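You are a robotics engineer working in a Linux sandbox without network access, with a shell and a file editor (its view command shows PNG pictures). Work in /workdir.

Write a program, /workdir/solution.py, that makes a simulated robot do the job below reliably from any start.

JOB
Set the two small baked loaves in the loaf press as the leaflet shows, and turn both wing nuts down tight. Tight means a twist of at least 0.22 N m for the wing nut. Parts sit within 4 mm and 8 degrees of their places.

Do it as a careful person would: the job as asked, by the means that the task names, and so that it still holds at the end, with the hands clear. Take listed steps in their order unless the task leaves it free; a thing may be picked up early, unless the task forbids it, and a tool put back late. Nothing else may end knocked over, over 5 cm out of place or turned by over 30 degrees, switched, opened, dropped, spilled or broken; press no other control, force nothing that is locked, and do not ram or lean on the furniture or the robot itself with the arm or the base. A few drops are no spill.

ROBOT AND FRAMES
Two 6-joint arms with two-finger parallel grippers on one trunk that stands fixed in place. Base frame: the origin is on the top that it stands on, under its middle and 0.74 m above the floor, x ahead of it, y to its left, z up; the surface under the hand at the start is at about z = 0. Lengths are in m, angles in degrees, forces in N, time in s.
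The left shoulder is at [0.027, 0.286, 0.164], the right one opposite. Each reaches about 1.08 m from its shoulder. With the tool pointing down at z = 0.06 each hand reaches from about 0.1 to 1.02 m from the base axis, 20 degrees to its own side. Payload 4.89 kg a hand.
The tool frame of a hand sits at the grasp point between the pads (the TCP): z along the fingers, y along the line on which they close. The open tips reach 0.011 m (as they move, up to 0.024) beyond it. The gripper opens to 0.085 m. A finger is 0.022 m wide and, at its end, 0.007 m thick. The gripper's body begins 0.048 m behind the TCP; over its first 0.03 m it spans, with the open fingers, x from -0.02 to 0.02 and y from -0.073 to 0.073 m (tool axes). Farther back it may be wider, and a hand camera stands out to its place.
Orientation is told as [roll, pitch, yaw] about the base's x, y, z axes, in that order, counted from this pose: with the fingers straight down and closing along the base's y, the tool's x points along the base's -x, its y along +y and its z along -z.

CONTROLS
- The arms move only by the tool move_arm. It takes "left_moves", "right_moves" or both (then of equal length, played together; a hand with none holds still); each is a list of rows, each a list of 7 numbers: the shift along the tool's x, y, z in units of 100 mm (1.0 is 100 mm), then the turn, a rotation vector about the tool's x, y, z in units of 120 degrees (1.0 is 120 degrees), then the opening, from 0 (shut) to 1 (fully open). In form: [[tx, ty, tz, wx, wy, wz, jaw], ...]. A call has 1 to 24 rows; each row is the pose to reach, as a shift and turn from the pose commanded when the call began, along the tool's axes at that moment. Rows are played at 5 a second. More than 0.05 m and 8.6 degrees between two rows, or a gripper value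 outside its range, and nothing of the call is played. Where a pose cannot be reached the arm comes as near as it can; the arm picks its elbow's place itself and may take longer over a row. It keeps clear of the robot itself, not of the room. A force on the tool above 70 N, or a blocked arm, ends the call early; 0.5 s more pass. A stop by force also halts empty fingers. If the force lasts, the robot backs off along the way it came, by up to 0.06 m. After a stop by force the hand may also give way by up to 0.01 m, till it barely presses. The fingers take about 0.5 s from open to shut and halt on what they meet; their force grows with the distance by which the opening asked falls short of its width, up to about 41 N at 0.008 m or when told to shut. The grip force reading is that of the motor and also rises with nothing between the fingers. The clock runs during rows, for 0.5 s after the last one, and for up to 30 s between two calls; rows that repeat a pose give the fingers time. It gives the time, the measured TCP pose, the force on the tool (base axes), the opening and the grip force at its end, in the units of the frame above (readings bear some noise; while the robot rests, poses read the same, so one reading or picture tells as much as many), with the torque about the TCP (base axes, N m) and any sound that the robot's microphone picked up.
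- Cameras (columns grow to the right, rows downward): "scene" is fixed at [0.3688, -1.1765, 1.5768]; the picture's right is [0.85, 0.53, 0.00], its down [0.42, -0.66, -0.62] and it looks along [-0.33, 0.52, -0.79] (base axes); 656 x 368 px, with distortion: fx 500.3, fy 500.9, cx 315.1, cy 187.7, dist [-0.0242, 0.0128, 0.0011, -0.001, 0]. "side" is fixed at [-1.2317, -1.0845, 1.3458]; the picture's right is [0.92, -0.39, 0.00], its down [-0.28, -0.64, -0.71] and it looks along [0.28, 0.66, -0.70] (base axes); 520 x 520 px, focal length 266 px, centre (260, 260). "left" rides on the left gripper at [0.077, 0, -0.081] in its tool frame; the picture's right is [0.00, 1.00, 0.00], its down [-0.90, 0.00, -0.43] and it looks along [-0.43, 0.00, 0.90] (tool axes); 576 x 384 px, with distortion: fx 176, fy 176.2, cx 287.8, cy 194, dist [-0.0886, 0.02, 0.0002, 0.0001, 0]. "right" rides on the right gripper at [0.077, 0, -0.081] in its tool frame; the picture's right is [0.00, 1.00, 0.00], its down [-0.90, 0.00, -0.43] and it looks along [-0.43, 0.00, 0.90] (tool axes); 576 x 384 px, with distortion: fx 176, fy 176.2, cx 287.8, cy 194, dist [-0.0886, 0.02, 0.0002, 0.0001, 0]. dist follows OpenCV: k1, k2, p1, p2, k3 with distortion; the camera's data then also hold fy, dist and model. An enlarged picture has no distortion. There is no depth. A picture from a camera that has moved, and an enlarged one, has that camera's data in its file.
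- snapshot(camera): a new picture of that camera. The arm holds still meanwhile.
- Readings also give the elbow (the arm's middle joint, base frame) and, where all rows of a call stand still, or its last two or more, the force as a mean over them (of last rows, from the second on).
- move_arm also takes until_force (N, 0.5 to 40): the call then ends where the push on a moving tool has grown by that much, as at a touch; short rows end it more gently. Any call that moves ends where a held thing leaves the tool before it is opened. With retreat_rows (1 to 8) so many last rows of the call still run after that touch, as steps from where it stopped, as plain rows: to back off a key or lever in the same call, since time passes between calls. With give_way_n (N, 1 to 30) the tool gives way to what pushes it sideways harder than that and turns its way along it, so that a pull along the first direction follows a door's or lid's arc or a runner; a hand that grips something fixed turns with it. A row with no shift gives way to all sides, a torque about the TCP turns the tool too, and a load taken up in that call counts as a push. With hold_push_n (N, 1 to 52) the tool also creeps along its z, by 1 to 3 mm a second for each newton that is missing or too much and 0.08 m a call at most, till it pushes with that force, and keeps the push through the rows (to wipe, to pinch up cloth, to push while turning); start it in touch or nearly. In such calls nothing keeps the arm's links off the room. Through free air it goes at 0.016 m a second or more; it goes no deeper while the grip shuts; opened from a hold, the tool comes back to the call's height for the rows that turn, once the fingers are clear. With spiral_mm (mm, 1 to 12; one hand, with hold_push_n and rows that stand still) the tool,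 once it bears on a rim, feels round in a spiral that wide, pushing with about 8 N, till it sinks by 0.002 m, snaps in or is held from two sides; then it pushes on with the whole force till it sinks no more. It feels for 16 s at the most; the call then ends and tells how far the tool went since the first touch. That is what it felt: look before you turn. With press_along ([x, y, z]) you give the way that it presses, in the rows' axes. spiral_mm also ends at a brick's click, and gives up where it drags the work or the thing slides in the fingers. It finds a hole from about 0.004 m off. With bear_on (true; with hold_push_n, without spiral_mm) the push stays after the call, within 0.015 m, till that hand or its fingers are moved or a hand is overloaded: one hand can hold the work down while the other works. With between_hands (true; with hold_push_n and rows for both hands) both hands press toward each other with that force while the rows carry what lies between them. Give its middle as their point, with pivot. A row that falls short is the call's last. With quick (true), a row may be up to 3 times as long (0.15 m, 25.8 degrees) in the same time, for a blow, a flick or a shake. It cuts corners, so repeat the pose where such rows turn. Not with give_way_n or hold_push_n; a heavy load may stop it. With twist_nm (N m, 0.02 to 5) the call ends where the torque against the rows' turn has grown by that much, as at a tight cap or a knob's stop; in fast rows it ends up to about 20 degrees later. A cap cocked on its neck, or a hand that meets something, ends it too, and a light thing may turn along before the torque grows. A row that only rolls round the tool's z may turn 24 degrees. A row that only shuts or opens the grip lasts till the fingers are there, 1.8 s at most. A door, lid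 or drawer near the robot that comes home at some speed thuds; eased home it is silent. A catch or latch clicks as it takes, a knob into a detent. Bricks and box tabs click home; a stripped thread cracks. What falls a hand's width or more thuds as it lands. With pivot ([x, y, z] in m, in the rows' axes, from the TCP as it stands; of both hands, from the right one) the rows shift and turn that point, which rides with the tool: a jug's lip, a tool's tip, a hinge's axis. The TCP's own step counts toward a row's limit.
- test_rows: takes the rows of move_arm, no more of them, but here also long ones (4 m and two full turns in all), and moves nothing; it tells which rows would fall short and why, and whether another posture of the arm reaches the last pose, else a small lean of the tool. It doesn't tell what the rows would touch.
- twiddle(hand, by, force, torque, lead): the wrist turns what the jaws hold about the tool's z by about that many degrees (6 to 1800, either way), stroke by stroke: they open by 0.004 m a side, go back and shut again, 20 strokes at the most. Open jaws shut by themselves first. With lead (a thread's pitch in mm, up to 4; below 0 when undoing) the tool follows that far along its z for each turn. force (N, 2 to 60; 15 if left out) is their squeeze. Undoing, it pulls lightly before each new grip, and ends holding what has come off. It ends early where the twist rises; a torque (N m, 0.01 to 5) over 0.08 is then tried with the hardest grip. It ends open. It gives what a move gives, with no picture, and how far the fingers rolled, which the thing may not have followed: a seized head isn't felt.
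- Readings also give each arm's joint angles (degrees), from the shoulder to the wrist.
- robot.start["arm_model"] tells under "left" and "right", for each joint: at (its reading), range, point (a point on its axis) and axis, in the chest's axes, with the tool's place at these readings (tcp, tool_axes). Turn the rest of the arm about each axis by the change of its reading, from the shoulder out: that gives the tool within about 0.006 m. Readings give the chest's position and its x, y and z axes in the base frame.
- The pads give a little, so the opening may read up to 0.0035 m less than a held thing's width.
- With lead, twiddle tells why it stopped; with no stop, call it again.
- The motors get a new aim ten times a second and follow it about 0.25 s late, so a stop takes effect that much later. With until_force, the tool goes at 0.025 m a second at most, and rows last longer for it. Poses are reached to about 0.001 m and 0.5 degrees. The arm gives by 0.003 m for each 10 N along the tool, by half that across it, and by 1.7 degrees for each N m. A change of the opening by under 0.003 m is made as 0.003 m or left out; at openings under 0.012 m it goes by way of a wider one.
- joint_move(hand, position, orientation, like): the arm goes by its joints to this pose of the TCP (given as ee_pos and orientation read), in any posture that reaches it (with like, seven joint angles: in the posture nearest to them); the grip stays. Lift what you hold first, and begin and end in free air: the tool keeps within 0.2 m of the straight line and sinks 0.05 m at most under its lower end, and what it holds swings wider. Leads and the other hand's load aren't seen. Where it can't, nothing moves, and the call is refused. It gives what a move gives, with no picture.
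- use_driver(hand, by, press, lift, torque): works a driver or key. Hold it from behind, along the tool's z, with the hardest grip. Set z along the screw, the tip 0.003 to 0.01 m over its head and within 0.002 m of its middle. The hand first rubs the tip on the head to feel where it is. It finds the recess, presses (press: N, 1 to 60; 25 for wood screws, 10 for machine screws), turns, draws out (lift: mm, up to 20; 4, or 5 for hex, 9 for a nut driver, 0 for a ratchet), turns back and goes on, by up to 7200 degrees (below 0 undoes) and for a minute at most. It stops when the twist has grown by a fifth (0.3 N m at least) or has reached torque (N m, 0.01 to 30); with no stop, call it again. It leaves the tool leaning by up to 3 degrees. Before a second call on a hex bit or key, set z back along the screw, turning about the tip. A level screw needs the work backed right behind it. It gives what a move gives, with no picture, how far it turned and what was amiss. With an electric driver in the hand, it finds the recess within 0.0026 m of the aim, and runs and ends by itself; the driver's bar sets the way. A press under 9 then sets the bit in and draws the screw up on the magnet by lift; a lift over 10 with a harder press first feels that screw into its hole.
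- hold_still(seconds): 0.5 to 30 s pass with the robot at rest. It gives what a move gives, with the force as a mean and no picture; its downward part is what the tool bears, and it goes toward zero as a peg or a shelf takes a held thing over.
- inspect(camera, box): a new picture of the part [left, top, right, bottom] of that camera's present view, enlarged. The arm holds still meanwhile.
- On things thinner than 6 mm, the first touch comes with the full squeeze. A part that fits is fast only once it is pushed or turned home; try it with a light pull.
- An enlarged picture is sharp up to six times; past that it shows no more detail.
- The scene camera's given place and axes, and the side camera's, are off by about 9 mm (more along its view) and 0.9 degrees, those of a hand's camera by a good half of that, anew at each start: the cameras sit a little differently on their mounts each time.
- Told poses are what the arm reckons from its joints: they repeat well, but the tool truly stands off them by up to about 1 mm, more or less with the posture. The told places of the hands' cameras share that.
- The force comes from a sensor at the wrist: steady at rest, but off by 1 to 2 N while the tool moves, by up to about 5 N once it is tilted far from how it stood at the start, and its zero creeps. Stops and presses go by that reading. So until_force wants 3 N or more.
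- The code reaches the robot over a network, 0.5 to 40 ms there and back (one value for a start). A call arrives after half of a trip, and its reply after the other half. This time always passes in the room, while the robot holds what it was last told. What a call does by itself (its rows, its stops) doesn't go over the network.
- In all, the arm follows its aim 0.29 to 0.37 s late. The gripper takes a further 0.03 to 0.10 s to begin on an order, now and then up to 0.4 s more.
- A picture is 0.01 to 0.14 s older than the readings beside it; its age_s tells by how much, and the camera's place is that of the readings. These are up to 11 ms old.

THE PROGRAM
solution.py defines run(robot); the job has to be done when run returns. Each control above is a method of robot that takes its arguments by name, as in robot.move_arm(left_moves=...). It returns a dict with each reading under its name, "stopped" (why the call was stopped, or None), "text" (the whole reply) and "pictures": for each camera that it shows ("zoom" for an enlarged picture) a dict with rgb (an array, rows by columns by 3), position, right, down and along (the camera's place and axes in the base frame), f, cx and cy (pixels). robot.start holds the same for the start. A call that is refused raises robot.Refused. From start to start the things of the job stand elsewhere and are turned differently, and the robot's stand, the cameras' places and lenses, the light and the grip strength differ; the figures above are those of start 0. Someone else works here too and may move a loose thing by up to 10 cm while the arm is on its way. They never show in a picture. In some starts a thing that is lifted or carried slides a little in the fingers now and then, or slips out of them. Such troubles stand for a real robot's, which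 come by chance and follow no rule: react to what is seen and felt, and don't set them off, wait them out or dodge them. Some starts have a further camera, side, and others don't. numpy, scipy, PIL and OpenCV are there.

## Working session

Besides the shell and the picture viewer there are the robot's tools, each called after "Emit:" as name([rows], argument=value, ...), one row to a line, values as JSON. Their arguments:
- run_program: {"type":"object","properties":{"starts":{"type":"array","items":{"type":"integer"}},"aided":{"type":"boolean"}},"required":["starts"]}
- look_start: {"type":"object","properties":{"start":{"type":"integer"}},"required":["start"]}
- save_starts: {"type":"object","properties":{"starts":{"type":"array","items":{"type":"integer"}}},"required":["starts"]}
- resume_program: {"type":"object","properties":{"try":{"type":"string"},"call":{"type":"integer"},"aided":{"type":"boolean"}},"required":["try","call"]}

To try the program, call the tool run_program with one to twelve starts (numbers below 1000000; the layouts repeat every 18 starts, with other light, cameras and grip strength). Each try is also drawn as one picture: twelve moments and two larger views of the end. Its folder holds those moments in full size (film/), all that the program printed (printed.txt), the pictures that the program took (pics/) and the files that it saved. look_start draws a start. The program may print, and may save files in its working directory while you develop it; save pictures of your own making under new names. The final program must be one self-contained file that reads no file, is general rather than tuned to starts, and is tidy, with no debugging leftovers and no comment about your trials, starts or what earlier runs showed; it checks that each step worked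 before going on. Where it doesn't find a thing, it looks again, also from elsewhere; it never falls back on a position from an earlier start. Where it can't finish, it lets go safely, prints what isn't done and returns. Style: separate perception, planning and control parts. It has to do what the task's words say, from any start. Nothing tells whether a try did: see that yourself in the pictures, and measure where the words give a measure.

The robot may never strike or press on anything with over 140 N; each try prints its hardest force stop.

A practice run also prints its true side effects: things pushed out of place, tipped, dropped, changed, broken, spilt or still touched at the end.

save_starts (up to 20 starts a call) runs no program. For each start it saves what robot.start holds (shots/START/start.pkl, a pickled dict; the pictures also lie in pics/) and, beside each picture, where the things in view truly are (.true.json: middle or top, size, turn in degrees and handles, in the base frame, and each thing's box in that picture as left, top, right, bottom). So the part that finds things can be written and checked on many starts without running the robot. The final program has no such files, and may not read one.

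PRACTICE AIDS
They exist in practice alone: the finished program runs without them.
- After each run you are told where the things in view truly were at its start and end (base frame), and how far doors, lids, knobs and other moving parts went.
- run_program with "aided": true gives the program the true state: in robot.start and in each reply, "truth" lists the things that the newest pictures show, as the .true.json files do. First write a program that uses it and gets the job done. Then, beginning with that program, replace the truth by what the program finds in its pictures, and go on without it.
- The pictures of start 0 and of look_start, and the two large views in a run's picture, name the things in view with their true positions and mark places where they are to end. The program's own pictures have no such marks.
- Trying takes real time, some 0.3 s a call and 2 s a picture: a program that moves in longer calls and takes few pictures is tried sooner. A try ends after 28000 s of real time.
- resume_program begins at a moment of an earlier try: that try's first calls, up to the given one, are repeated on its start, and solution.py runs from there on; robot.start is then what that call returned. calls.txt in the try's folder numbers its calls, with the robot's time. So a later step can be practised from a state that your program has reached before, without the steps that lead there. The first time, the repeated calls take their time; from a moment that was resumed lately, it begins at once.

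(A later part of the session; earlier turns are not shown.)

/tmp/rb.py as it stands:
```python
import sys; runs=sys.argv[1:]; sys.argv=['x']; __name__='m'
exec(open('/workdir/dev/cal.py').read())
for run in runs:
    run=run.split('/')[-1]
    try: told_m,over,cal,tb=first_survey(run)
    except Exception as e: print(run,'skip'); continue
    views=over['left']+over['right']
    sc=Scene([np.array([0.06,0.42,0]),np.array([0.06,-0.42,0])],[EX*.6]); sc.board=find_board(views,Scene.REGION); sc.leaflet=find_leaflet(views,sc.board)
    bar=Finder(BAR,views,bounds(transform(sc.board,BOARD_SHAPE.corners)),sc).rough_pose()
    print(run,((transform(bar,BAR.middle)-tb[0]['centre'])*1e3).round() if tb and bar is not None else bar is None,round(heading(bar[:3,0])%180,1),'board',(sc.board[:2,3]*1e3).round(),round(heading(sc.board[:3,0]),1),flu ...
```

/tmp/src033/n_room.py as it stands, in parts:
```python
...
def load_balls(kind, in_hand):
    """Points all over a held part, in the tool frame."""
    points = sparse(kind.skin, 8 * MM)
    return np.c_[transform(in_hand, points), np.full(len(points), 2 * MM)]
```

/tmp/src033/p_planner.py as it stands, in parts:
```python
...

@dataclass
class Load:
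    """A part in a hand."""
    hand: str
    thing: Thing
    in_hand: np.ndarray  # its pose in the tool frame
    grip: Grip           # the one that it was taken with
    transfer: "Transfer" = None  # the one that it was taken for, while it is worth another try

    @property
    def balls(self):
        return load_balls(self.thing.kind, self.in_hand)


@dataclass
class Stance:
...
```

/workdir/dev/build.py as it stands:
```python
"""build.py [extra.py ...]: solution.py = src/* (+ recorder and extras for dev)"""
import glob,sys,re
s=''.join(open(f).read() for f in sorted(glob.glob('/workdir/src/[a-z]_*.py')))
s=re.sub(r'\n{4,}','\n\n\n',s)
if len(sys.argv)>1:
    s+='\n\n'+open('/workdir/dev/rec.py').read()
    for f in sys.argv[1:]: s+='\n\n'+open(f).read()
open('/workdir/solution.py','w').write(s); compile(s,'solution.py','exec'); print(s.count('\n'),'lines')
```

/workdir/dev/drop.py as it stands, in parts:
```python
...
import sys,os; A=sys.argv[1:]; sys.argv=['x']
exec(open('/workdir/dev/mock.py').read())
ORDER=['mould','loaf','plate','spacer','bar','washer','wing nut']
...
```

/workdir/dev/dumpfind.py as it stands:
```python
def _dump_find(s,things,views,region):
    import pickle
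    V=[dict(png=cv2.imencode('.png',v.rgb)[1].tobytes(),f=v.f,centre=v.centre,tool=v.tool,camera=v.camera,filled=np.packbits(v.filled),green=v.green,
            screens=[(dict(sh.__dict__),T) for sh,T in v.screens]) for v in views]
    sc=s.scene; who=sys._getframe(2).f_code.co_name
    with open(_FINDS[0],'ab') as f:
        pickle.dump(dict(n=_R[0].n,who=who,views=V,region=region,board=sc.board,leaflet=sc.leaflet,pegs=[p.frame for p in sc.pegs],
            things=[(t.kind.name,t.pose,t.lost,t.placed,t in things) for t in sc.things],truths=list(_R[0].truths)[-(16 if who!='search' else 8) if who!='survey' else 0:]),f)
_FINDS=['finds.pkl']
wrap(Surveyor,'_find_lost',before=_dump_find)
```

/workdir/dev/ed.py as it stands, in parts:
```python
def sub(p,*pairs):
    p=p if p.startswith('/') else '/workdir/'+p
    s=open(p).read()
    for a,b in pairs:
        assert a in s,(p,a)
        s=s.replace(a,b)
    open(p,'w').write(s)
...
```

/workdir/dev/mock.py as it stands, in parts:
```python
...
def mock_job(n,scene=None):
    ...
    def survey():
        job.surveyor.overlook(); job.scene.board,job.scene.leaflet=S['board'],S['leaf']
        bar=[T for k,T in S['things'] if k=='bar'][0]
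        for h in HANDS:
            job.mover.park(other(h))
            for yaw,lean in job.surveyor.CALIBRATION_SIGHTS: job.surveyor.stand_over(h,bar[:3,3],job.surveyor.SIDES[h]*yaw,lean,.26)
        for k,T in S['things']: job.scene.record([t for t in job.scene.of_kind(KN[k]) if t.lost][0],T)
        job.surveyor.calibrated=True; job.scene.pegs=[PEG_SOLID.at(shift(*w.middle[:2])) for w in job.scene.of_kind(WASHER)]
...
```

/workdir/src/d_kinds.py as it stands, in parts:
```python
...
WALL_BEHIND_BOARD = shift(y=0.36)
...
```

```bash
cd /workdir && cat > /tmp/e.py <<'E'
exec(open('/workdir/dev/ed.py').read())
s=open('/workdir/src/p_planner.py').read()
i=s.index('@dataclass\nclass Load:'); j=s.index('@dataclass\nclass Stance:'); load=s[i:j]; s=s[:i]+s[j:]
load='''@dataclass
class Load:
    """A part in a hand."""
    hand: str
    thing: Thing
    in_hand: np.ndarray        # its pose in the tool frame
    grip: Grip                 # the one that it was taken with
    transfer: Transfer = None  # the one that it was taken for, while it is worth another try

    @property
    def balls(self):
        return load_balls(self.thing.kind, self.in_hand)


'''
k=s.index('@dataclass\nclass Drag:'); s=s[:k]+load+s[k:]
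open('/workdir/src/p_planner.py','w').write(s)
sub('dev/mock.py',("job.scene.board,job.scene.leaflet=S['board'],S['leaf']","job.scene.board,job.scene.leaflet=S['board'],S['leaf']; job.scene.wall=S['board']@WALL_BEHIND_BOARD"))
E
python3 /tmp/e.py; grep -n ': "' src/*.py | grep -v '^src/b_edges' | head; (python3 /tmp/rb.py runs/03[23]_* runs/030* > /tmp/rb.txt 2>&1 &) ; timeout 560 python3 dev/mock.py 18 19 20 21 22 23 24 25 26 63 64 65 30 31 68 33 70 71 | cut -c1-420; cat /tmp/rb.txt
```

```text
18  bas:l*[[0.036 0.004] 14] mou:l mou:l loa:r(1.7,30/30) loa:r(1.8,30/30) pla:r pla:r spa:l spa:l bar:l was:l was:l win:l win:l(3.0,0/64)* win:r | rows 3116 calls 506 cpu 60
19  bas:l*[[0.051 0.004] 84] mou:l mou:l loa:r(1.7,30/30) loa:r(1.9,29/30) pla:r pla:r spa:l spa:l(1.4,30/30) bar:l was:l was:l win:r(3.0,0/64)* win:r win:r(2.7,0/64)* win:r | rows 3271 calls 525 cpu 92
20  win:r(5.5,0/64)* mou:l mou:l loa:r(1.6,25/30) loa:r* loa:r(1.9,30/30) pla:r pla:r spa:l spa:l(1.3,30/30) bar:l was:l was:l win:l win:l(2.9,0/64)* win:l | rows 3239 calls 522 cpu 65
21  bas:l*[[0.047 0.016] 14] mou:l mou:l loa:r(1.7,30/30) loa:r(4.3,7/15)* loa:r(1.8,30/30) pla:r pla:r spa:l spa:l(3.1,46/45) bar:l was:l was:l win:l(2.9,0/64)* win:l win:l(3.1,0/64)* win:r | rows 3260 calls 541 cpu 109
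22  win:l(7.0,12/52)* win:r(4.2,0/64)* mou:l mou:l loa:r(1.6,29/30) loa:r(1.8,31/30) pla:r pla:r spa:l spa:l(1.9,22/45) bar:l was:l was:l win:l win:r | rows 3189 calls 509 cpu 35
23  win:r(3.8,0/64)* mou:l mou:l loa:l(2.0,30/30) loa:r(1.8,30/30) pla:r pla:r spa:l(4.6,60/60) spa:l(5.0,47/15)* spa:l(3.0,45/45) bar:l was:l was:l win:l win:r | rows 3128 calls 504 cpu 38
24  win:l(2.6,0/64)* mou:l mou:l loa:r(1.7,30/30) loa:r(1.9,30/30) pla:r pla:r spa:l spa:l(3.1,46/45) bar:l was:l was:l win:l win:r(3.0,0/64)* win:r | rows 3088 calls 499 cpu 54
25  mou:l mou:l loa:r(1.7,30/30) loa:r(1.8,31/30) pla:r pla:r spa:l spa:l(2.8,45/45) bar:l was:l was:l win:l win:r | rows 2948 calls 465 cpu 32
26  bas:r*[[0.056 0.002] 23] mou:l mou:l loa:r(1.6,30/30) loa:r(1.7,30/30) pla:r pla:r spa:l spa:l(3.2,46/45) bar:l was:l was:r win:r win:r(3.2,0/64)* win:r | rows 3058 calls 500 cpu 57
032_start108 [ 5. -3. -0.] 90.0 board [368.  38.] -90.5
032_start109 [5. 8. 0.] 90.0 board [369.  48.] -90.2
032_start111 [0. 0. 0.] 88.0 board [369.  46.] -90.9
032_start116 [ 1. -3.  0.] 88.0 board [367. -60.] -90.1
032_start120 [-2. -7.  0.] 90.0 board [364.  34.] -90.5
032_start121 [-1.  2. -0.] 90.0 board [362.  54.] -90.0
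032_start123 [-7.  7. -0.] 92.0 board [364.  42.] -89.6
032_start124 [5. 4. 0.] 90.0 board [367.  50.] -91.5
032_start91 [ 3.  4. -0.] 90.0 board [370.  44.] -90.1
033_start126 [-2. -1. -0.] 90.0 board [361.  45.] -89.9
033_start127 [-0. -1.  0.] 90.0 board [368.  52.] -90.4
033_start128 [-3. -0. -0.] 90.0 board [314.  97.] -90.6
033_start129 [ 1.  3. -0.] 88.0 board [365.  47.] -90.2
033_start130 [-6. -4. -0.] 90.0 board [361.  -5.] -90.0
033_start131 [-2.  5. -0.] 92.0 board [306.  90.] -89.3
033_start132 [ 2.  5. -0.] 90.0 board [368.  45.] -90.0
033_start133 [-0.  1. -0.] 90.0 board [264.   1.] -90.3
033_start134 [-1.  6. -0.] 92.0 board [365. -61.] -89.4
033_start135 [-3.  7. -0.] 90.0 board [362.  48.] -90.4
033_start136 [ 4.  6. -0.] 90.0 board [366.  39.] -90.8
033_start137 [-1.  2.  0.] 92.0 board [314.  95.] -89.8
030_start100 [-2.  1.  0.] 90.0 board [362.  53.] -90.3
030_start101 [-4.  2.  0.] 90.0 board [313.  98.] -89.9
030_start90 [2. 8. 0.] 90.0 board [363.  50.] -90.7
030_start91 [3. 4. 0.] 90.0 board [369.  44.] -90.1
030_start92 [ 1. -7. -0.] 90.0 board [315.  87.] -90.2
030_start93 [-2.  9. -0.] 90.0 board [363.  44.] -90.4
030_start94 [-2.  1. -0.] 90.0 board [363.  -3.] -90.0
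030_start95 [ 9.  1. -0.] 92.0 board [313.  96.] -89.4
030_start96 [-4.  4. -0.] 90.0 board [368.  45.] -89.5
030_start97 [ 4.  6. -0.] 90.0 board [268.  -4.] -90.2
030_start98 [ 1.  3. -0.] 90.0 board [366. -57.] -89.7
030_start99 [-2.  2. -0.] 90.0 board [364.  54.] -90.0
```

```bash
cd /workdir && STEPS=1 timeout 500 python3 dev/mock.py 63 64 65 30 31 68 33 70 71 | cut -c1-200; python3 dev/build.py dev/trace.py dev/dumpfind.py; rm -rf /tmp/src034; cp -r src /tmp/src034
```

```text
63  | rows 256 calls 35 cpu 1
64  | rows 263 calls 35 cpu 1
65  | rows 254 calls 35 cpu 1
30  | rows 263 calls 35 cpu 1
31  | rows 256 calls 35 cpu 1
68  | rows 266 calls 36 cpu 1
33  | rows 259 calls 35 cpu 1
70  | rows 256 calls 35 cpu 1
71  | rows 257 calls 35 cpu 1
2866 lines
```

Emit:
run_program(starts=[138,139,140,141,142,143,144,145,146,147,148,149], aided=true)

```text
start 138: the program ran to its end; ended at 1326 s after 887 calls; force stops 0; side effects: none; picture: runs/034_start138/film.png
truly, at the start (base frame, m): press base middle [0.192, -0.024, 0.078], turned 75.0 degrees; press bar middle [0.397, 0.045, 0.019], turned -90.0 degrees; press mould middle [0.494, 0.353, 0.039], turned -128.0 degrees; small baked loaf middle [0.416, -0.207, 0.032], turned -179.0 degrees; pressing plate middle [0.473, -0.11, 0.027], turned -90.0 degrees; wooden spacer middle [0.225, 0.335, 0.027], turned -25.0 degrees; black washer middle [0.47, 0.185, 0.022], turned -90.0 degrees; press mould middle [0.362, 0.272, 0.039], turned -55.0 degrees; small baked loaf middle [0.291, -0.282, 0.032], turned -67.0 degrees; pressing plate middle [0.531, -0.259, 0.024], turned -177.0 degrees; wooden spacer middle [0.249, 0.188, 0.027], turned 133.0 degrees; black washer middle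 [0.47, 0.13, 0.022], turned -90.0 degrees; wing nut middle [0.489, 0.082, 0.021], turned 8.0 degrees; wing nut middle [0.492, 0.025, 0.021], turned 49.0 degrees; loaf press leaflet middle [0.625, 0.045, 0.133], turned -90.0 degrees; green board middle [0.365, 0.045, 0.013], turned -90.0 degrees
truly, at the end (base frame, m): press base middle [0.242, -0.031, 0.08], turned 94.0 degrees; press bar middle [0.242, -0.03, 0.119], turned -86.0 degrees; press mould middle [0.238, 0.022, 0.057], turned 94.0 degrees; small baked loaf middle [0.237, 0.024, 0.054], turned 94.0 degrees; pressing plate middle [0.246, -0.083, 0.088], turned -86.0 degrees; wooden spacer middle [0.247, -0.083, 0.097], turned 34.0 degrees; black washer middle [0.233, 0.094, 0.128], turned -109.0 degrees; press mould middle [0.245, -0.083, 0.057], turned -86.0 degrees; small baked loaf middle [0.244, -0.083, 0.054], turned -86.0 degrees; pressing plate middle [0.239, 0.021, 0.088], turned -86.0 degrees; wooden spacer middle [0.24, 0.02, 0.097], turned 117.0 degrees; black washer middle [0.252, -0.155, 0.128], turned -123.0 degrees; wing nut middle [0.232, 0.094, 0.141], turned -159.0 degrees; wing nut middle [0.251, -0.155, 0.141], turned -89.0 degrees
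Setback: the grip is too weak to lift a base.
The loaves are in the press, and both wing nuts are tight.

start 139: the program ran to its end; ended at 1323 s after 941 calls; force stops 0; side effects: none; picture: runs/034_start139/film.png
truly, at the start (base frame, m): press base middle [0.182, 0.025, 0.077], turned -62.0 degrees; press bar middle [0.397, 0.045, 0.019], turned -90.0 degrees; press mould middle [0.478, 0.399, 0.036], turned -8.0 degrees; small baked loaf middle [0.379, -0.215, 0.032], turned -49.0 degrees; pressing plate middle [0.473, -0.11, 0.027], turned -90.0 degrees; wooden spacer middle [0.232, 0.222, 0.027], turned 140.0 degrees; black washer middle [0.47, 0.185, 0.022], turned -90.0 degrees; press mould middle [0.37, 0.29, 0.039], turned -88.0 degrees; small baked loaf middle [0.248, -0.21, 0.032], turned -34.0 degrees; pressing plate middle [0.473, -0.225, 0.027], turned -90.0 degrees; wooden spacer middle [0.171, 0.302, 0.015], turned 97.0 degrees; black washer middle [0.47, 0.13, 0.022], turned -90.0 degrees; wing nut middle [0.35, 0.216, 0.02], turned -2.0 degrees; wing nut middle [0.471, 0.064, 0.02], turned 91.0 degrees; loaf press leaflet middle [0.625, 0.045, 0.133], turned -90.0 degrees; green board middle [0.365, 0.045, 0.013], turned -90.0 degrees
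truly, at the end (base frame, m): press base middle [0.252, 0.025, 0.08], turned -90.0 degrees; press bar middle [0.252, 0.025, 0.119], turned -90.0 degrees; press mould middle [0.251, -0.028, 0.057], turned -90.0 degrees; small baked loaf middle [0.252, 0.078, 0.054], turned -88.0 degrees; pressing plate middle [0.252, 0.077, 0.089], turned -90.0 degrees; wooden spacer middle [0.253, 0.077, 0.097], turned 113.0 degrees; black washer middle [0.252, 0.15, 0.128], turned -113.0 degrees; press mould middle [0.253, 0.077, 0.057], turned -90.0 degrees; small baked loaf middle [0.251, -0.029, 0.054], turned 92.0 degrees; pressing plate middle [0.251, -0.029, 0.088], turned -90.0 degrees; wooden spacer middle [0.252, -0.029, 0.097], turned 7.0 degrees; black washer middle [0.252, -0.1, 0.128], turned -128.0 degrees; wing nut middle [0.252, 0.15, 0.141], turned 66.0 degrees; wing nut middle [0.252, -0.1, 0.141], turned -11.0 degrees
Setback: a wing nut is not between the fingers.
Setback: a wing nut is not between the fingers.
The loaves are in the press, and both wing nuts are tight.

start 140: the program ran to its end; ended at 1258 s after 847 calls; force stops 0; side effects: none; picture: runs/034_start140/film.png
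truly, at the start (base frame, m): press base middle [0.191, -0.112, 0.08], turned -96.0 degrees; press bar middle [0.347, -0.005, 0.019], turned -90.0 degrees; press mould middle [0.415, 0.313, 0.039], turned 125.0 degrees; small baked loaf middle [0.33, -0.245, 0.032], turned -87.0 degrees; pressing plate middle [0.423, -0.16, 0.027], turned -90.0 degrees; wooden spacer middle [0.193, 0.181, 0.027], turned 111.0 degrees; black washer middle [0.42, 0.135, 0.022], turned -90.0 degrees; press mould middle [0.317, 0.274, 0.039], turned 93.0 degrees; small baked loaf middle [0.237, -0.339, 0.032], turned -20.0 degrees; pressing plate middle [0.403, -0.368, 0.023], turned -56.0 degrees; wooden spacer middle [0.239, 0.313, 0.027], turned 8.0 degrees; black washer middle [0.42, 0.08, 0.022], turned -90.0 degrees; wing nut middle [0.276, 0.106, 0.021], turned -112.0 degrees; wing nut middle [0.302, -0.163, 0.021], turned -100.0 degrees; loaf press leaflet middle [0.58, -0.031, 0.133], turned -90.0 degrees; green board middle [0.315, -0.005, 0.013], turned -90.0 degrees
truly, at the end (base frame, m): press base middle [0.191, -0.113, 0.08], turned -97.0 degrees; press bar middle [0.192, -0.113, 0.119], turned -97.0 degrees; press mould middle [0.198, -0.062, 0.057], turned 83.0 degrees; small baked loaf middle [0.188, -0.165, 0.054], turned -97.0 degrees; pressing plate middle [0.187, -0.164, 0.088], turned -97.0 degrees; wooden spacer middle [0.188, -0.164, 0.097], turned 88.0 degrees; black washer middle [0.206, 0.012, 0.128], turned -112.0 degrees; press mould middle [0.186, -0.164, 0.057], turned 83.0 degrees; small baked loaf middle [0.2, -0.062, 0.054], turned -97.0 degrees; pressing plate middle [0.199, -0.06, 0.088], turned -97.0 degrees; wooden spacer middle [0.2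, -0.06, 0.097], turned 21.0 degrees; black washer middle [0.176, -0.237, 0.128], turned -107.0 degrees; wing nut middle [0.206, 0.012, 0.141], turned -173.0 degrees; wing nut middle [0.176, -0.237, 0.141], turned 80.0 degrees
The loaves are in the press, and both wing nuts are tight.

start 141: the program ran to its end; ended at 1257 s after 898 calls; force stops 0; side effects: none; picture: runs/034_start141/film.png
truly, at the start (base frame, m): press base middle [0.181, 0.026, 0.076], turned -70.0 degrees; press bar middle [0.397, 0.045, 0.019], turned -90.0 degrees; press mould middle [0.403, 0.4, 0.036], turned 173.0 degrees; small baked loaf middle [0.385, -0.275, 0.032], turned 71.0 degrees; pressing plate middle [0.396, -0.151, 0.027], turned -8.0 degrees; wooden spacer middle [0.184, 0.364, 0.015], turned -94.0 degrees; black washer middle [0.47, 0.185, 0.022], turned -90.0 degrees; press mould middle [0.436, 0.28, 0.039], turned -150.0 degrees; small baked loaf middle [0.193, -0.227, 0.029], turned 32.0 degrees; pressing plate middle [0.555, -0.279, 0.015], turned 81.0 degrees; wooden spacer middle [0.28, 0.252, 0.027], turned -142.0 degrees; black washer middle [0.47, 0.13, 0.022], turned -90.0 degrees; wing nut middle [0.327, 0.02, 0.021], turned -178.0 degrees; wing nut middle [0.348, 0.127, 0.021], turned 86.0 degrees; loaf press leaflet middle [0.626, 0.065, 0.133], turned -90.0 degrees; green board middle [0.365, 0.045, 0.013], turned -90.0 degrees
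truly, at the end (base frame, m): press base middle [0.252, 0.018, 0.08], turned -90.0 degrees; press bar middle [0.252, 0.017, 0.119], turned -90.0 degrees; press mould middle [0.252, -0.035, 0.057], turned 90.0 degrees; small baked loaf middle [0.254, -0.034, 0.054], turned 89.0 degrees; pressing plate middle [0.254, 0.068, 0.088], turned 90.0 degrees; wooden spacer middle [0.253, -0.037, 0.097], turned -128.0 degrees; black washer middle [0.253, 0.142, 0.128], turned -105.0 degrees; press mould middle [0.253, 0.069, 0.057], turned 90.0 degrees; pressing plate middle [0.253, -0.036, 0.088], turned 90.0 degrees; wooden spacer middle [0.254, 0.067, 0.097], turned -175.0 degrees; black washer middle [0.252, -0.107, 0.128], turned -127.0 degrees; wing nut middle [0.252, 0.143, 0.141], turned 93.0 degrees; wing nut middle [0.251, -0.107, 0.141], turned 91.0 degrees
Setback: a mould is not where it was.
The loaves are in the press, and both wing nuts are tight.

start 142: the program ran to its end; ended at 1251 s after 1347 calls; force stops 0; side effects: none; picture: runs/034_start142/film.png
truly, at the start (base frame, m): press base middle [0.225, 0.046, 0.08], turned -114.0 degrees; press bar middle [0.397, 0.045, 0.019], turned -90.0 degrees; press mould middle [0.487, 0.347, 0.039], turned -88.0 degrees; small baked loaf middle [0.38, -0.195, 0.032], turned -87.0 degrees; pressing plate middle [0.473, -0.11, 0.027], turned -90.0 degrees; wooden spacer middle [0.221, 0.275, 0.027], turned 52.0 degrees; black washer middle [0.47, 0.185, 0.022], turned -90.0 degrees; press mould middle [0.361, 0.359, 0.039], turned -165.0 degrees; small baked loaf middle [0.223, -0.234, 0.032], turned -55.0 degrees; pressing plate middle [0.545, -0.296, 0.021], turned 45.0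 degrees; wooden spacer middle [0.194, 0.366, 0.015], turned 22.0 degrees; black washer middle [0.47, 0.13, 0.022], turned -90.0 degrees; wing nut middle [0.479, 0.078, 0.021], turned 83.0 degrees; wing nut middle [0.47, -0.011, 0.023], turned -90.0 degrees; loaf press leaflet middle [0.625, 0.045, 0.133], turned -90.0 degrees; green board middle [0.365, 0.045, 0.013], turned -90.0 degrees
truly, at the end (base frame, m): press base middle [0.225, 0.046, 0.08], turned -114.0 degrees; press bar middle [0.397, 0.045, 0.019], turned -90.0 degrees; press mould middle [0.487, 0.347, 0.039], turned -88.0 degrees; small baked loaf middle [0.38, -0.195, 0.032], turned -87.0 degrees; pressing plate middle [0.473, -0.11, 0.027], turned -90.0 degrees; wooden spacer middle [0.221, 0.275, 0.027], turned 52.0 degrees; black washer middle [0.47, 0.185, 0.022], turned -90.0 degrees; press mould middle [0.361, 0.359, 0.039], turned -165.0 degrees; small baked loaf middle [0.223, -0.234, 0.032], turned -55.0 degrees; pressing plate middle [0.545, -0.296, 0.021], turned 45.0 degrees; wooden spacer middle [0.194, 0.366, 0.015], turned 22.0 degrees; black washer middle [0.47, 0.13, 0.022], turned -90.0 degrees; wing nut middle [0.479, 0.078, 0.021], turned 83.0 degrees; wing nut middle [0.47, -0.011, 0.023], turned -90.0 degrees
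Setback: the left camera's views do not agree.
Setback: the left camera's views do not agree.
Setback: the left camera's views do not agree.
Setback: the left camera's views do not agree.
Setback: the left camera's views do not agree.
Setback: the left camera's views do not agree.
Setback: the left camera's views do not agree.
Setback: the left camera's views do not agree.
Setback: the left camera's views do not agree.
Setback: the left camera's views do not agree.
Setback: the left camera's views do not agree.
Setback: the left camera's views do not agree.
Setback: the left camera's views do not agree.
Setback: the left camera's views do not agree.
Setback: the left camera's views do not agree.
Setback: the left camera's views do not agree.
Setback: the left camera's views do not agree.
Setback: the left camera's views do not agree.
Setback: the left camera's views do not agree.
Setback: the left camera's views do not agree.
Setback: the left camera's views do not agree.
Setback: the left camera's views do not agree.
Setback: the left camera's views do not agree.
Setback: the left camera's views do not agree.
Not done, because it has been tried too often: finding the parts, setting the base level, the moulds, the loaves, the pressing plates, the spacers, the bar, the washers, the wing nuts, running the wing nuts down, tightening the wing nuts.

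start 143: the program ran to its end; ended at 1241 s after 807 calls; force stops 0; side effects: none; picture: runs/034_start143/film.png
truly, at the start (base frame, m): press base middle [0.269, -0.06, 0.08], turned -96.0 degrees; press bar middle [0.391, 0.035, 0.019], turned -89.0 degrees; press mould middle [0.486, 0.364, 0.039], turned 171.0 degrees; small baked loaf middle [0.378, -0.206, 0.032], turned -86.0 degrees; pressing plate middle [0.465, -0.103, 0.027], turned -58.0 degrees; wooden spacer middle [0.27, 0.204, 0.027], turned -115.0 degrees; black washer middle [0.462, 0.176, 0.022], turned -89.0 degrees; press mould middle [0.36, 0.279, 0.039], turned -87.0 degrees; small baked loaf middle [0.299, -0.285, 0.032], turned -71.0 degrees; pressing plate middle [0.427, -0.3, 0.027], turned -21.0 degrees; wooden spacer middle [0.29, 0.371, 0.027], turned 70.0 degrees; black washer middle [0.463, 0.121, 0.022], turned -89.0 degrees; wing nut middle [0.352, 0.2, 0.021], turned -173.0 degrees; wing nut middle [0.458, 0.07, 0.021], turned -123.0 degrees; loaf press leaflet middle [0.629, 0.024, 0.133], turned -90.0 degrees; green board middle [0.359, 0.034, 0.013], turned -89.0 degrees
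truly, at the end (base frame, m): press base middle [0.267, -0.061, 0.08], turned -96.0 degrees; press bar middle [0.268, -0.062, 0.119], turned -96.0 degrees; press mould middle [0.273, -0.01, 0.057], turned 84.0 degrees; small baked loaf middle [0.274, -0.009, 0.054], turned -96.0 degrees; pressing plate middle [0.274, -0.011, 0.088], turned 84.0 degrees; wooden spacer middle [0.264, -0.113, 0.097], turned -164.0 degrees; black washer middle [0.281, 0.063, 0.128], turned -93.0 degrees; press mould middle [0.261, -0.113, 0.057], turned -97.0 degrees; small baked loaf middle [0.262, -0.114, 0.054], turned 83.0 degrees; pressing plate middle [0.263, -0.113, 0.089], turned 83.0 degrees; wooden spacer middle [0.275, -0.011, 0.097], turned -6.0 degrees; black washer middle [0.254, -0.185, 0.128], turned -102.0 degrees; wing nut middle [0.281, 0.063, 0.141], turned -154.0 degrees; wing nut middle [0.254, -0.185, 0.141], turned 80.0 degrees
The loaves are in the press, and both wing nuts are tight.

start 144: the program ran to its end; ended at 1460 s after 1098 calls; force stops 0; side effects: none; picture: runs/034_start144/film.png
truly, at the start (base frame, m): press base middle [0.202, 0.012, 0.078], turned -99.0 degrees; press bar middle [0.397, 0.045, 0.019], turned -90.0 degrees; press mould middle [0.463, 0.392, 0.038], turned -85.0 degrees; small baked loaf middle [0.38, -0.195, 0.032], turned -87.0 degrees; pressing plate middle [0.461, -0.141, 0.027], turned -105.0 degrees; wooden spacer middle [0.215, 0.211, 0.027], turned 89.0 degrees; black washer middle [0.47, 0.185, 0.022], turned -90.0 degrees; press mould middle [0.401, 0.278, 0.039], turned 159.0 degrees; small baked loaf middle [0.272, -0.256, 0.032], turned 41.0 degrees; pressing plate middle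 [0.441, -0.301, 0.025], turned -53.0 degrees; wooden spacer middle [0.237, 0.354, 0.027], turned 123.0 degrees; black washer middle [0.47, 0.13, 0.022], turned -90.0 degrees; wing nut middle [0.47, 0.065, 0.023], turned -90.0 degrees; wing nut middle [0.439, 0.044, 0.02], turned -88.0 degrees; loaf press leaflet middle [0.626, 0.037, 0.133], turned -90.0 degrees; green board middle [0.365, 0.045, 0.013], turned -90.0 degrees
truly, at the end (base frame, m): press base middle [0.249, 0.017, 0.08], turned -90.0 degrees; press bar middle [0.25, 0.017, 0.119], turned 90.0 degrees; press mould middle [0.25, -0.035, 0.057], turned 90.0 degrees; small baked loaf middle [0.249, -0.034, 0.054], turned 89.0 degrees; pressing plate middle [0.25, -0.035, 0.088], turned -90.0 degrees; wooden spacer middle [0.25, 0.07, 0.097], turned 68.0 degrees; black washer middle [0.25, 0.143, 0.128], turned -105.0 degrees; press mould middle [0.25, 0.069, 0.057], turned 90.0 degrees; small baked loaf middle [0.251, 0.067, 0.054], turned 90.0 degrees; pressing plate middle [0.25, 0.07, 0.088], turned -90.0 degrees; wooden spacer middle [0.25, -0.036, 0.097], turned 172.0 degrees; black washer middle [0.25, -0.107, 0.128], turned -130.0 degrees; wing nut middle [0.25, 0.142, 0.141], turned -168.0 degrees; wing nut middle [0.249, -0.108, 0.141], turned 70.0 degrees
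Setback: a loaf is not between the fingers.
Setback: a plate is not between the fingers.
Setback: a plate is not between the fingers.
Setback: a wing nut is not yet tight.
The loaves are in the press, and both wing nuts are tight.

start 145: the program ran to its end; ended at 1429 s after 954 calls; force stops 0; side effects: none; picture: runs/034_start145/film.png
truly, at the start (base frame, m): press base middle [0.218, 0.041, 0.078], turned -178.0 degrees; press bar middle [0.397, 0.045, 0.019], turned -90.0 degrees; press mould middle [0.49, 0.323, 0.039], turned -78.0 degrees; small baked loaf middle [0.373, -0.275, 0.032], turned -38.0 degrees; pressing plate middle [0.473, -0.11, 0.027], turned -90.0 degrees; wooden spacer middle [0.309, 0.405, 0.015], turned -107.0 degrees; black washer middle [0.47, 0.185, 0.022], turned -90.0 degrees; press mould middle [0.382, 0.362, 0.039], turned 86.0 degrees; small baked loaf middle [0.182, -0.108, 0.02], turned 94.0 degrees; pressing plate middle [0.492, -0.262, 0.027], turned 144.0 degrees; wooden spacer middle [0.193, 0.347, 0.015], turned 116.0 degrees; black washer middle [0.47, 0.13, 0.022], turned -90.0 degrees; wing nut middle [0.334, -0.165, 0.021], turned 89.0 degrees; wing nut middle [0.378, -0.175, 0.021], turned 34.0 degrees; loaf press leaflet middle [0.625, 0.045, 0.133], turned -90.0 degrees; green board middle [0.365, 0.045, 0.013], turned -90.0 degrees
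truly, at the end (base frame, m): press base middle [0.259, 0.1, 0.08], turned -99.0 degrees; press bar middle [0.26, 0.1, 0.119], turned -99.0 degrees; press mould middle [0.251, 0.049, 0.057], turned -99.0 degrees; small baked loaf middle [0.252, 0.048, 0.054], turned -100.0 degrees; pressing plate middle [0.269, 0.15, 0.089], turned -100.0 degrees; wooden spacer middle [0.268, 0.149, 0.097], turned -161.0 degrees; black washer middle [0.28, 0.224, 0.128], turned -86.0 degrees; press mould middle [0.268, 0.151, 0.057], turned -99.0 degrees; pressing plate middle [0.251, 0.048, 0.088], turned -99.0 degrees; wooden spacer middle [0.251, 0.049, 0.097], turned 126.0 degrees; black washer middle [0.239, -0.023, 0.128], turned -129.0 degrees; wing nut middle [0.239, -0.023, 0.141], turned -76.0 degrees; wing nut middle [0.28, 0.224, 0.141], turned -60.0 degrees
Setback: the grip is too weak to lift a base.
The loaves are in the press, and both wing nuts are tight.

start 146: the program ran to its end; ended at 1254 s after 842 calls; force stops 0; side effects: none; picture: runs/034_start146/film.png
truly, at the start (base frame, m): press base middle [0.245, 0.095, 0.08], turned -90.0 degrees; press bar middle [0.347, 0.095, 0.019], turned -90.0 degrees; press mould middle [0.415, 0.34, 0.039], turned -92.0 degrees; small baked loaf middle [0.33, -0.268, 0.027], turned 136.0 degrees; pressing plate middle [0.423, -0.06, 0.027], turned -90.0 degrees; wooden spacer middle [0.256, 0.296, 0.027], turned -90.0 degrees; black washer middle [0.42, 0.235, 0.022], turned -90.0 degrees; press mould middle [0.32, 0.34, 0.039], turned -88.0 degrees; small baked loaf middle [0.131, -0.025, 0.02], turned 85.0 degrees; pressing plate middle [0.457, -0.204, 0.027], turned 70.0 degrees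; wooden spacer middle [0.161, 0.299, 0.027], turned -81.0 degrees; black washer middle [0.42, 0.18, 0.022], turned -90.0 degrees; wing nut middle [0.346, -0.089, 0.021], turned 97.0 degrees; wing nut middle [0.418, 0.08, 0.021], turned -35.0 degrees; loaf press leaflet middle [0.575, 0.095, 0.133], turned -90.0 degrees; green board middle [0.315, 0.095, 0.013], turned -90.0 degrees
truly, at the end (base frame, m): press base middle [0.242, 0.093, 0.08], turned -90.0 degrees; press bar middle [0.242, 0.092, 0.119], turned -89.0 degrees; press mould middle [0.242, 0.041, 0.057], turned 90.0 degrees; small baked loaf middle [0.24, 0.042, 0.054], turned -89.0 degrees; pressing plate middle [0.243, 0.143, 0.088], turned -90.0 degrees; wooden spacer middle [0.244, 0.143, 0.097], turned -142.0 degrees; black washer middle [0.242, 0.217, 0.128], turned -91.0 degrees; press mould middle [0.242, 0.144, 0.057], turned 91.0 degrees; small baked loaf middle [0.243, 0.145, 0.054], turned -87.0 degrees; pressing plate middle [0.243, 0.041, 0.088], turned 90.0 degrees; black washer middle [0.244, -0.032, 0.128], turned -116.0 degrees; wing nut middle [0.241, 0.218, 0.141], turned -140.0 degrees; wing nut middle [0.243, -0.032, 0.141], turned -173.0 degrees
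The loaves are in the press, and both wing nuts are tight.

start 147: the program ran to its end; ended at 1301 s after 891 calls; force stops 0; side effects: none; picture: runs/034_start147/film.png
truly, at the start (base frame, m): press base middle [0.192, 0.018, 0.077], turned -80.0 degrees; press bar middle [0.397, 0.045, 0.019], turned -90.0 degrees; press mould middle [0.477, 0.372, 0.039], turned -2.0 degrees; small baked loaf middle [0.38, -0.195, 0.032], turned -87.0 degrees; pressing plate middle [0.473, -0.11, 0.027], turned -90.0 degrees; wooden spacer middle [0.192, 0.235, 0.015], turned -66.0 degrees; black washer middle [0.47, 0.185, 0.022], turned -90.0 degrees; press mould middle [0.425, 0.281, 0.039], turned 15.0 degrees; small baked loaf middle [0.198, -0.184, 0.029], turned -158.0 degrees; pressing plate middle [0.453, -0.309, 0.024], turned -117.0 degrees; wooden spacer middle [0.18, 0.354, 0.015], turned -85.0 degrees; black washer middle [0.47, 0.13, 0.022], turned -90.0 degrees; wing nut middle [0.449, 0.063, 0.021], turned 104.0 degrees; wing nut middle [0.493, -0.038, 0.021], turned 137.0 degrees; loaf press leaflet middle [0.625, 0.045, 0.133], turned -90.0 degrees; green board middle [0.365, 0.045, 0.013], turned -90.0 degrees
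truly, at the end (base frame, m): press base middle [0.247, 0.037, 0.08], turned -90.0 degrees; press bar middle [0.247, 0.037, 0.119], turned -90.0 degrees; press mould middle [0.248, 0.089, 0.057], turned -91.0 degrees; small baked loaf middle [0.247, -0.013, 0.054], turned -91.0 degrees; pressing plate middle [0.247, -0.015, 0.088], turned -90.0 degrees; black washer middle [0.248, 0.161, 0.128], turned -112.0 degrees; press mould middle [0.247, -0.015, 0.057], turned -90.0 degrees; small baked loaf middle [0.247, 0.088, 0.054], turned 85.0 degrees; pressing plate middle [0.247, 0.087, 0.088], turned -91.0 degrees; black washer middle [0.248, -0.088, 0.128], turned -137.0 degrees; wing nut middle [0.248, 0.162, 0.141], turned -148.0 degrees; wing nut middle [0.247, -0.088, 0.141], turned 106.0 degrees
Setback: a loaf is not where it was.
The loaves are in the press, and both wing nuts are tight.

start 148: the program ran to its end; ended at 1244 s after 882 calls; force stops 0; side effects: none; picture: runs/034_start148/film.png
truly, at the start (base frame, m): press base middle [0.252, -0.033, 0.08], turned -101.0 degrees; press bar middle [0.397, -0.005, 0.019], turned -90.0 degrees; press mould middle [0.503, 0.307, 0.039], turned 170.0 degrees; small baked loaf middle [0.498, -0.287, 0.032], turned -166.0 degrees; pressing plate middle [0.47, -0.085, 0.027], turned 71.0 degrees; wooden spacer middle [0.25, 0.31, 0.027], turned 110.0 degrees; black washer middle [0.47, 0.135, 0.022], turned -90.0 degrees; press mould middle [0.365, 0.267, 0.039], turned 86.0 degrees; small baked loaf middle [0.213, -0.288, 0.032], turned -72.0 degrees; pressing plate middle [0.4, -0.35, 0.026], turned 73.0 degrees; wooden spacer middle [0.192, 0.304, 0.02], turned 141.0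 degrees; black washer middle [0.47, 0.08, 0.022], turned -90.0 degrees; wing nut middle [0.321, 0.161, 0.02], turned 43.0 degrees; wing nut middle [0.36, -0.041, 0.02], turned 90.0 degrees; loaf press leaflet middle [0.625, -0.005, 0.133], turned -90.0 degrees; green board middle [0.365, -0.005, 0.013], turned -90.0 degrees
truly, at the end (base frame, m): press base middle [0.252, -0.032, 0.08], turned -102.0 degrees; press bar middle [0.252, -0.033, 0.119], turned -102.0 degrees; press mould middle [0.263, 0.018, 0.057], turned 79.0 degrees; small baked loaf middle [0.244, -0.084, 0.054], turned -101.0 degrees; pressing plate middle [0.244, -0.084, 0.088], turned 78.0 degrees; wooden spacer middle [0.265, 0.017, 0.097], turned 18.0 degrees; black washer middle [0.278, 0.09, 0.128], turned -106.0 degrees; press mould middle [0.243, -0.084, 0.057], turned -102.0 degrees; small baked loaf middle [0.263, 0.018, 0.054], turned -101.0 degrees; pressing plate middle [0.264, 0.018, 0.088], turned -101.0 degrees; wooden spacer middle [0.245, -0.083, 0.097], turned 164.0 degrees; black washer middle [0.228, -0.154, 0.128], turned -125.0 degrees; wing nut middle [0.278, 0.09, 0.141], turned 5.0 degrees; wing nut middle [0.227, -0.155, 0.141], turned -96.0 degrees
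Setback: a spacer is not where it was.
The loaves are in the press, and both wing nuts are tight.

start 149: the program ran to its end; ended at 1265 s after 872 calls; force stops 0; side effects: none; picture: runs/034_start149/film.png
truly, at the start (base frame, m): press base middle [0.237, 0.091, 0.08], turned -90.0 degrees; press bar middle [0.338, 0.092, 0.019], turned -90.0 degrees; press mould middle [0.478, 0.376, 0.035], turned -82.0 degrees; small baked loaf middle [0.316, -0.206, 0.032], turned 128.0 degrees; pressing plate middle [0.415, -0.063, 0.027], turned -90.0 degrees; wooden spacer middle [0.176, 0.465, 0.015], turned 7.0 degrees; black washer middle [0.411, 0.232, 0.022], turned -90.0 degrees; press mould middle [0.307, 0.409, 0.039], turned 47.0 degrees; small baked loaf middle [0.197, -0.159, 0.032], turned 127.0 degrees; pressing plate middle [0.47, -0.21, 0.025], turned 147.0 degrees; wooden spacer middle [0.134, 0.308, 0.015], turned 10.0 degrees; black washer middle [0.411, 0.177, 0.022], turned -90.0 degrees; wing nut middle [0.411, 0.112, 0.023], turned -90.0 degrees; wing nut middle [0.329, -0.084, 0.021], turned -65.0 degrees; loaf press leaflet middle [0.575, 0.095, 0.133], turned -90.0 degrees; green board middle [0.307, 0.091, 0.013], turned -90.0 degrees
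truly, at the end (base frame, m): press base middle [0.234, 0.089, 0.08], turned -90.0 degrees; press bar middle [0.234, 0.088, 0.119], turned -90.0 degrees; press mould middle [0.235, 0.037, 0.057], turned 90.0 degrees; small baked loaf middle [0.235, 0.037, 0.054], turned 90.0 degrees; pressing plate middle [0.235, 0.036, 0.088], turned -90.0 degrees; wooden spacer middle [0.236, 0.139, 0.097], turned 67.0 degrees; black washer middle [0.234, 0.214, 0.128], turned -99.0 degrees; press mould middle [0.235, 0.14, 0.057], turned -90.0 degrees; small baked loaf middle [0.236, 0.139, 0.054], turned 89.0 degrees; pressing plate middle [0.235, 0.139, 0.088], turned -90.0 degrees; wooden spacer middle [0.235, 0.036, 0.097], turned 53.0 degrees; black washer middle [0.234, -0.036, 0.128], turned -131.0 degrees; wing nut middle [0.234, 0.214, 0.141], turned -141.0 degrees; wing nut middle [0.234, -0.036, 0.141], turned -84.0 degrees
The loaves are in the press, and both wing nuts are tight.
```

```bash
cd /workdir; python3 dev/cal.py 034_start142
```

```text
034_start142 bar [ 532. -303.    7.] 90.0 [([0.397, 0.045, 0.019], -90.0)]
   left 0.08 [ 4.8 12.4 -1.5  1.1 -1.2  1.8]
   left 0.06 [-10.3   7.   -0.1   0.7   2.4  -0.6]
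   left 0.07 [ 2.9  9.8 -3.8  1.1 -2.  -1.1]
   left 0.09 [-1.8  5.6  2.7 -0.7  0.2 -0.5]
   left 0.07 [-2.5 16.7 -4.8  2.9  0.1  0.2]
   left 0.09 [-2.  14.6  4.7  1.7 -0.1  0.8]
   left 0.09 [-5.5 13.5 -6.2  1.7  0.6  1.1]
   support [0.14, 0.16, 0.09, 0.18, None, None] [158, 158, 221, 158, 0, 0]
```

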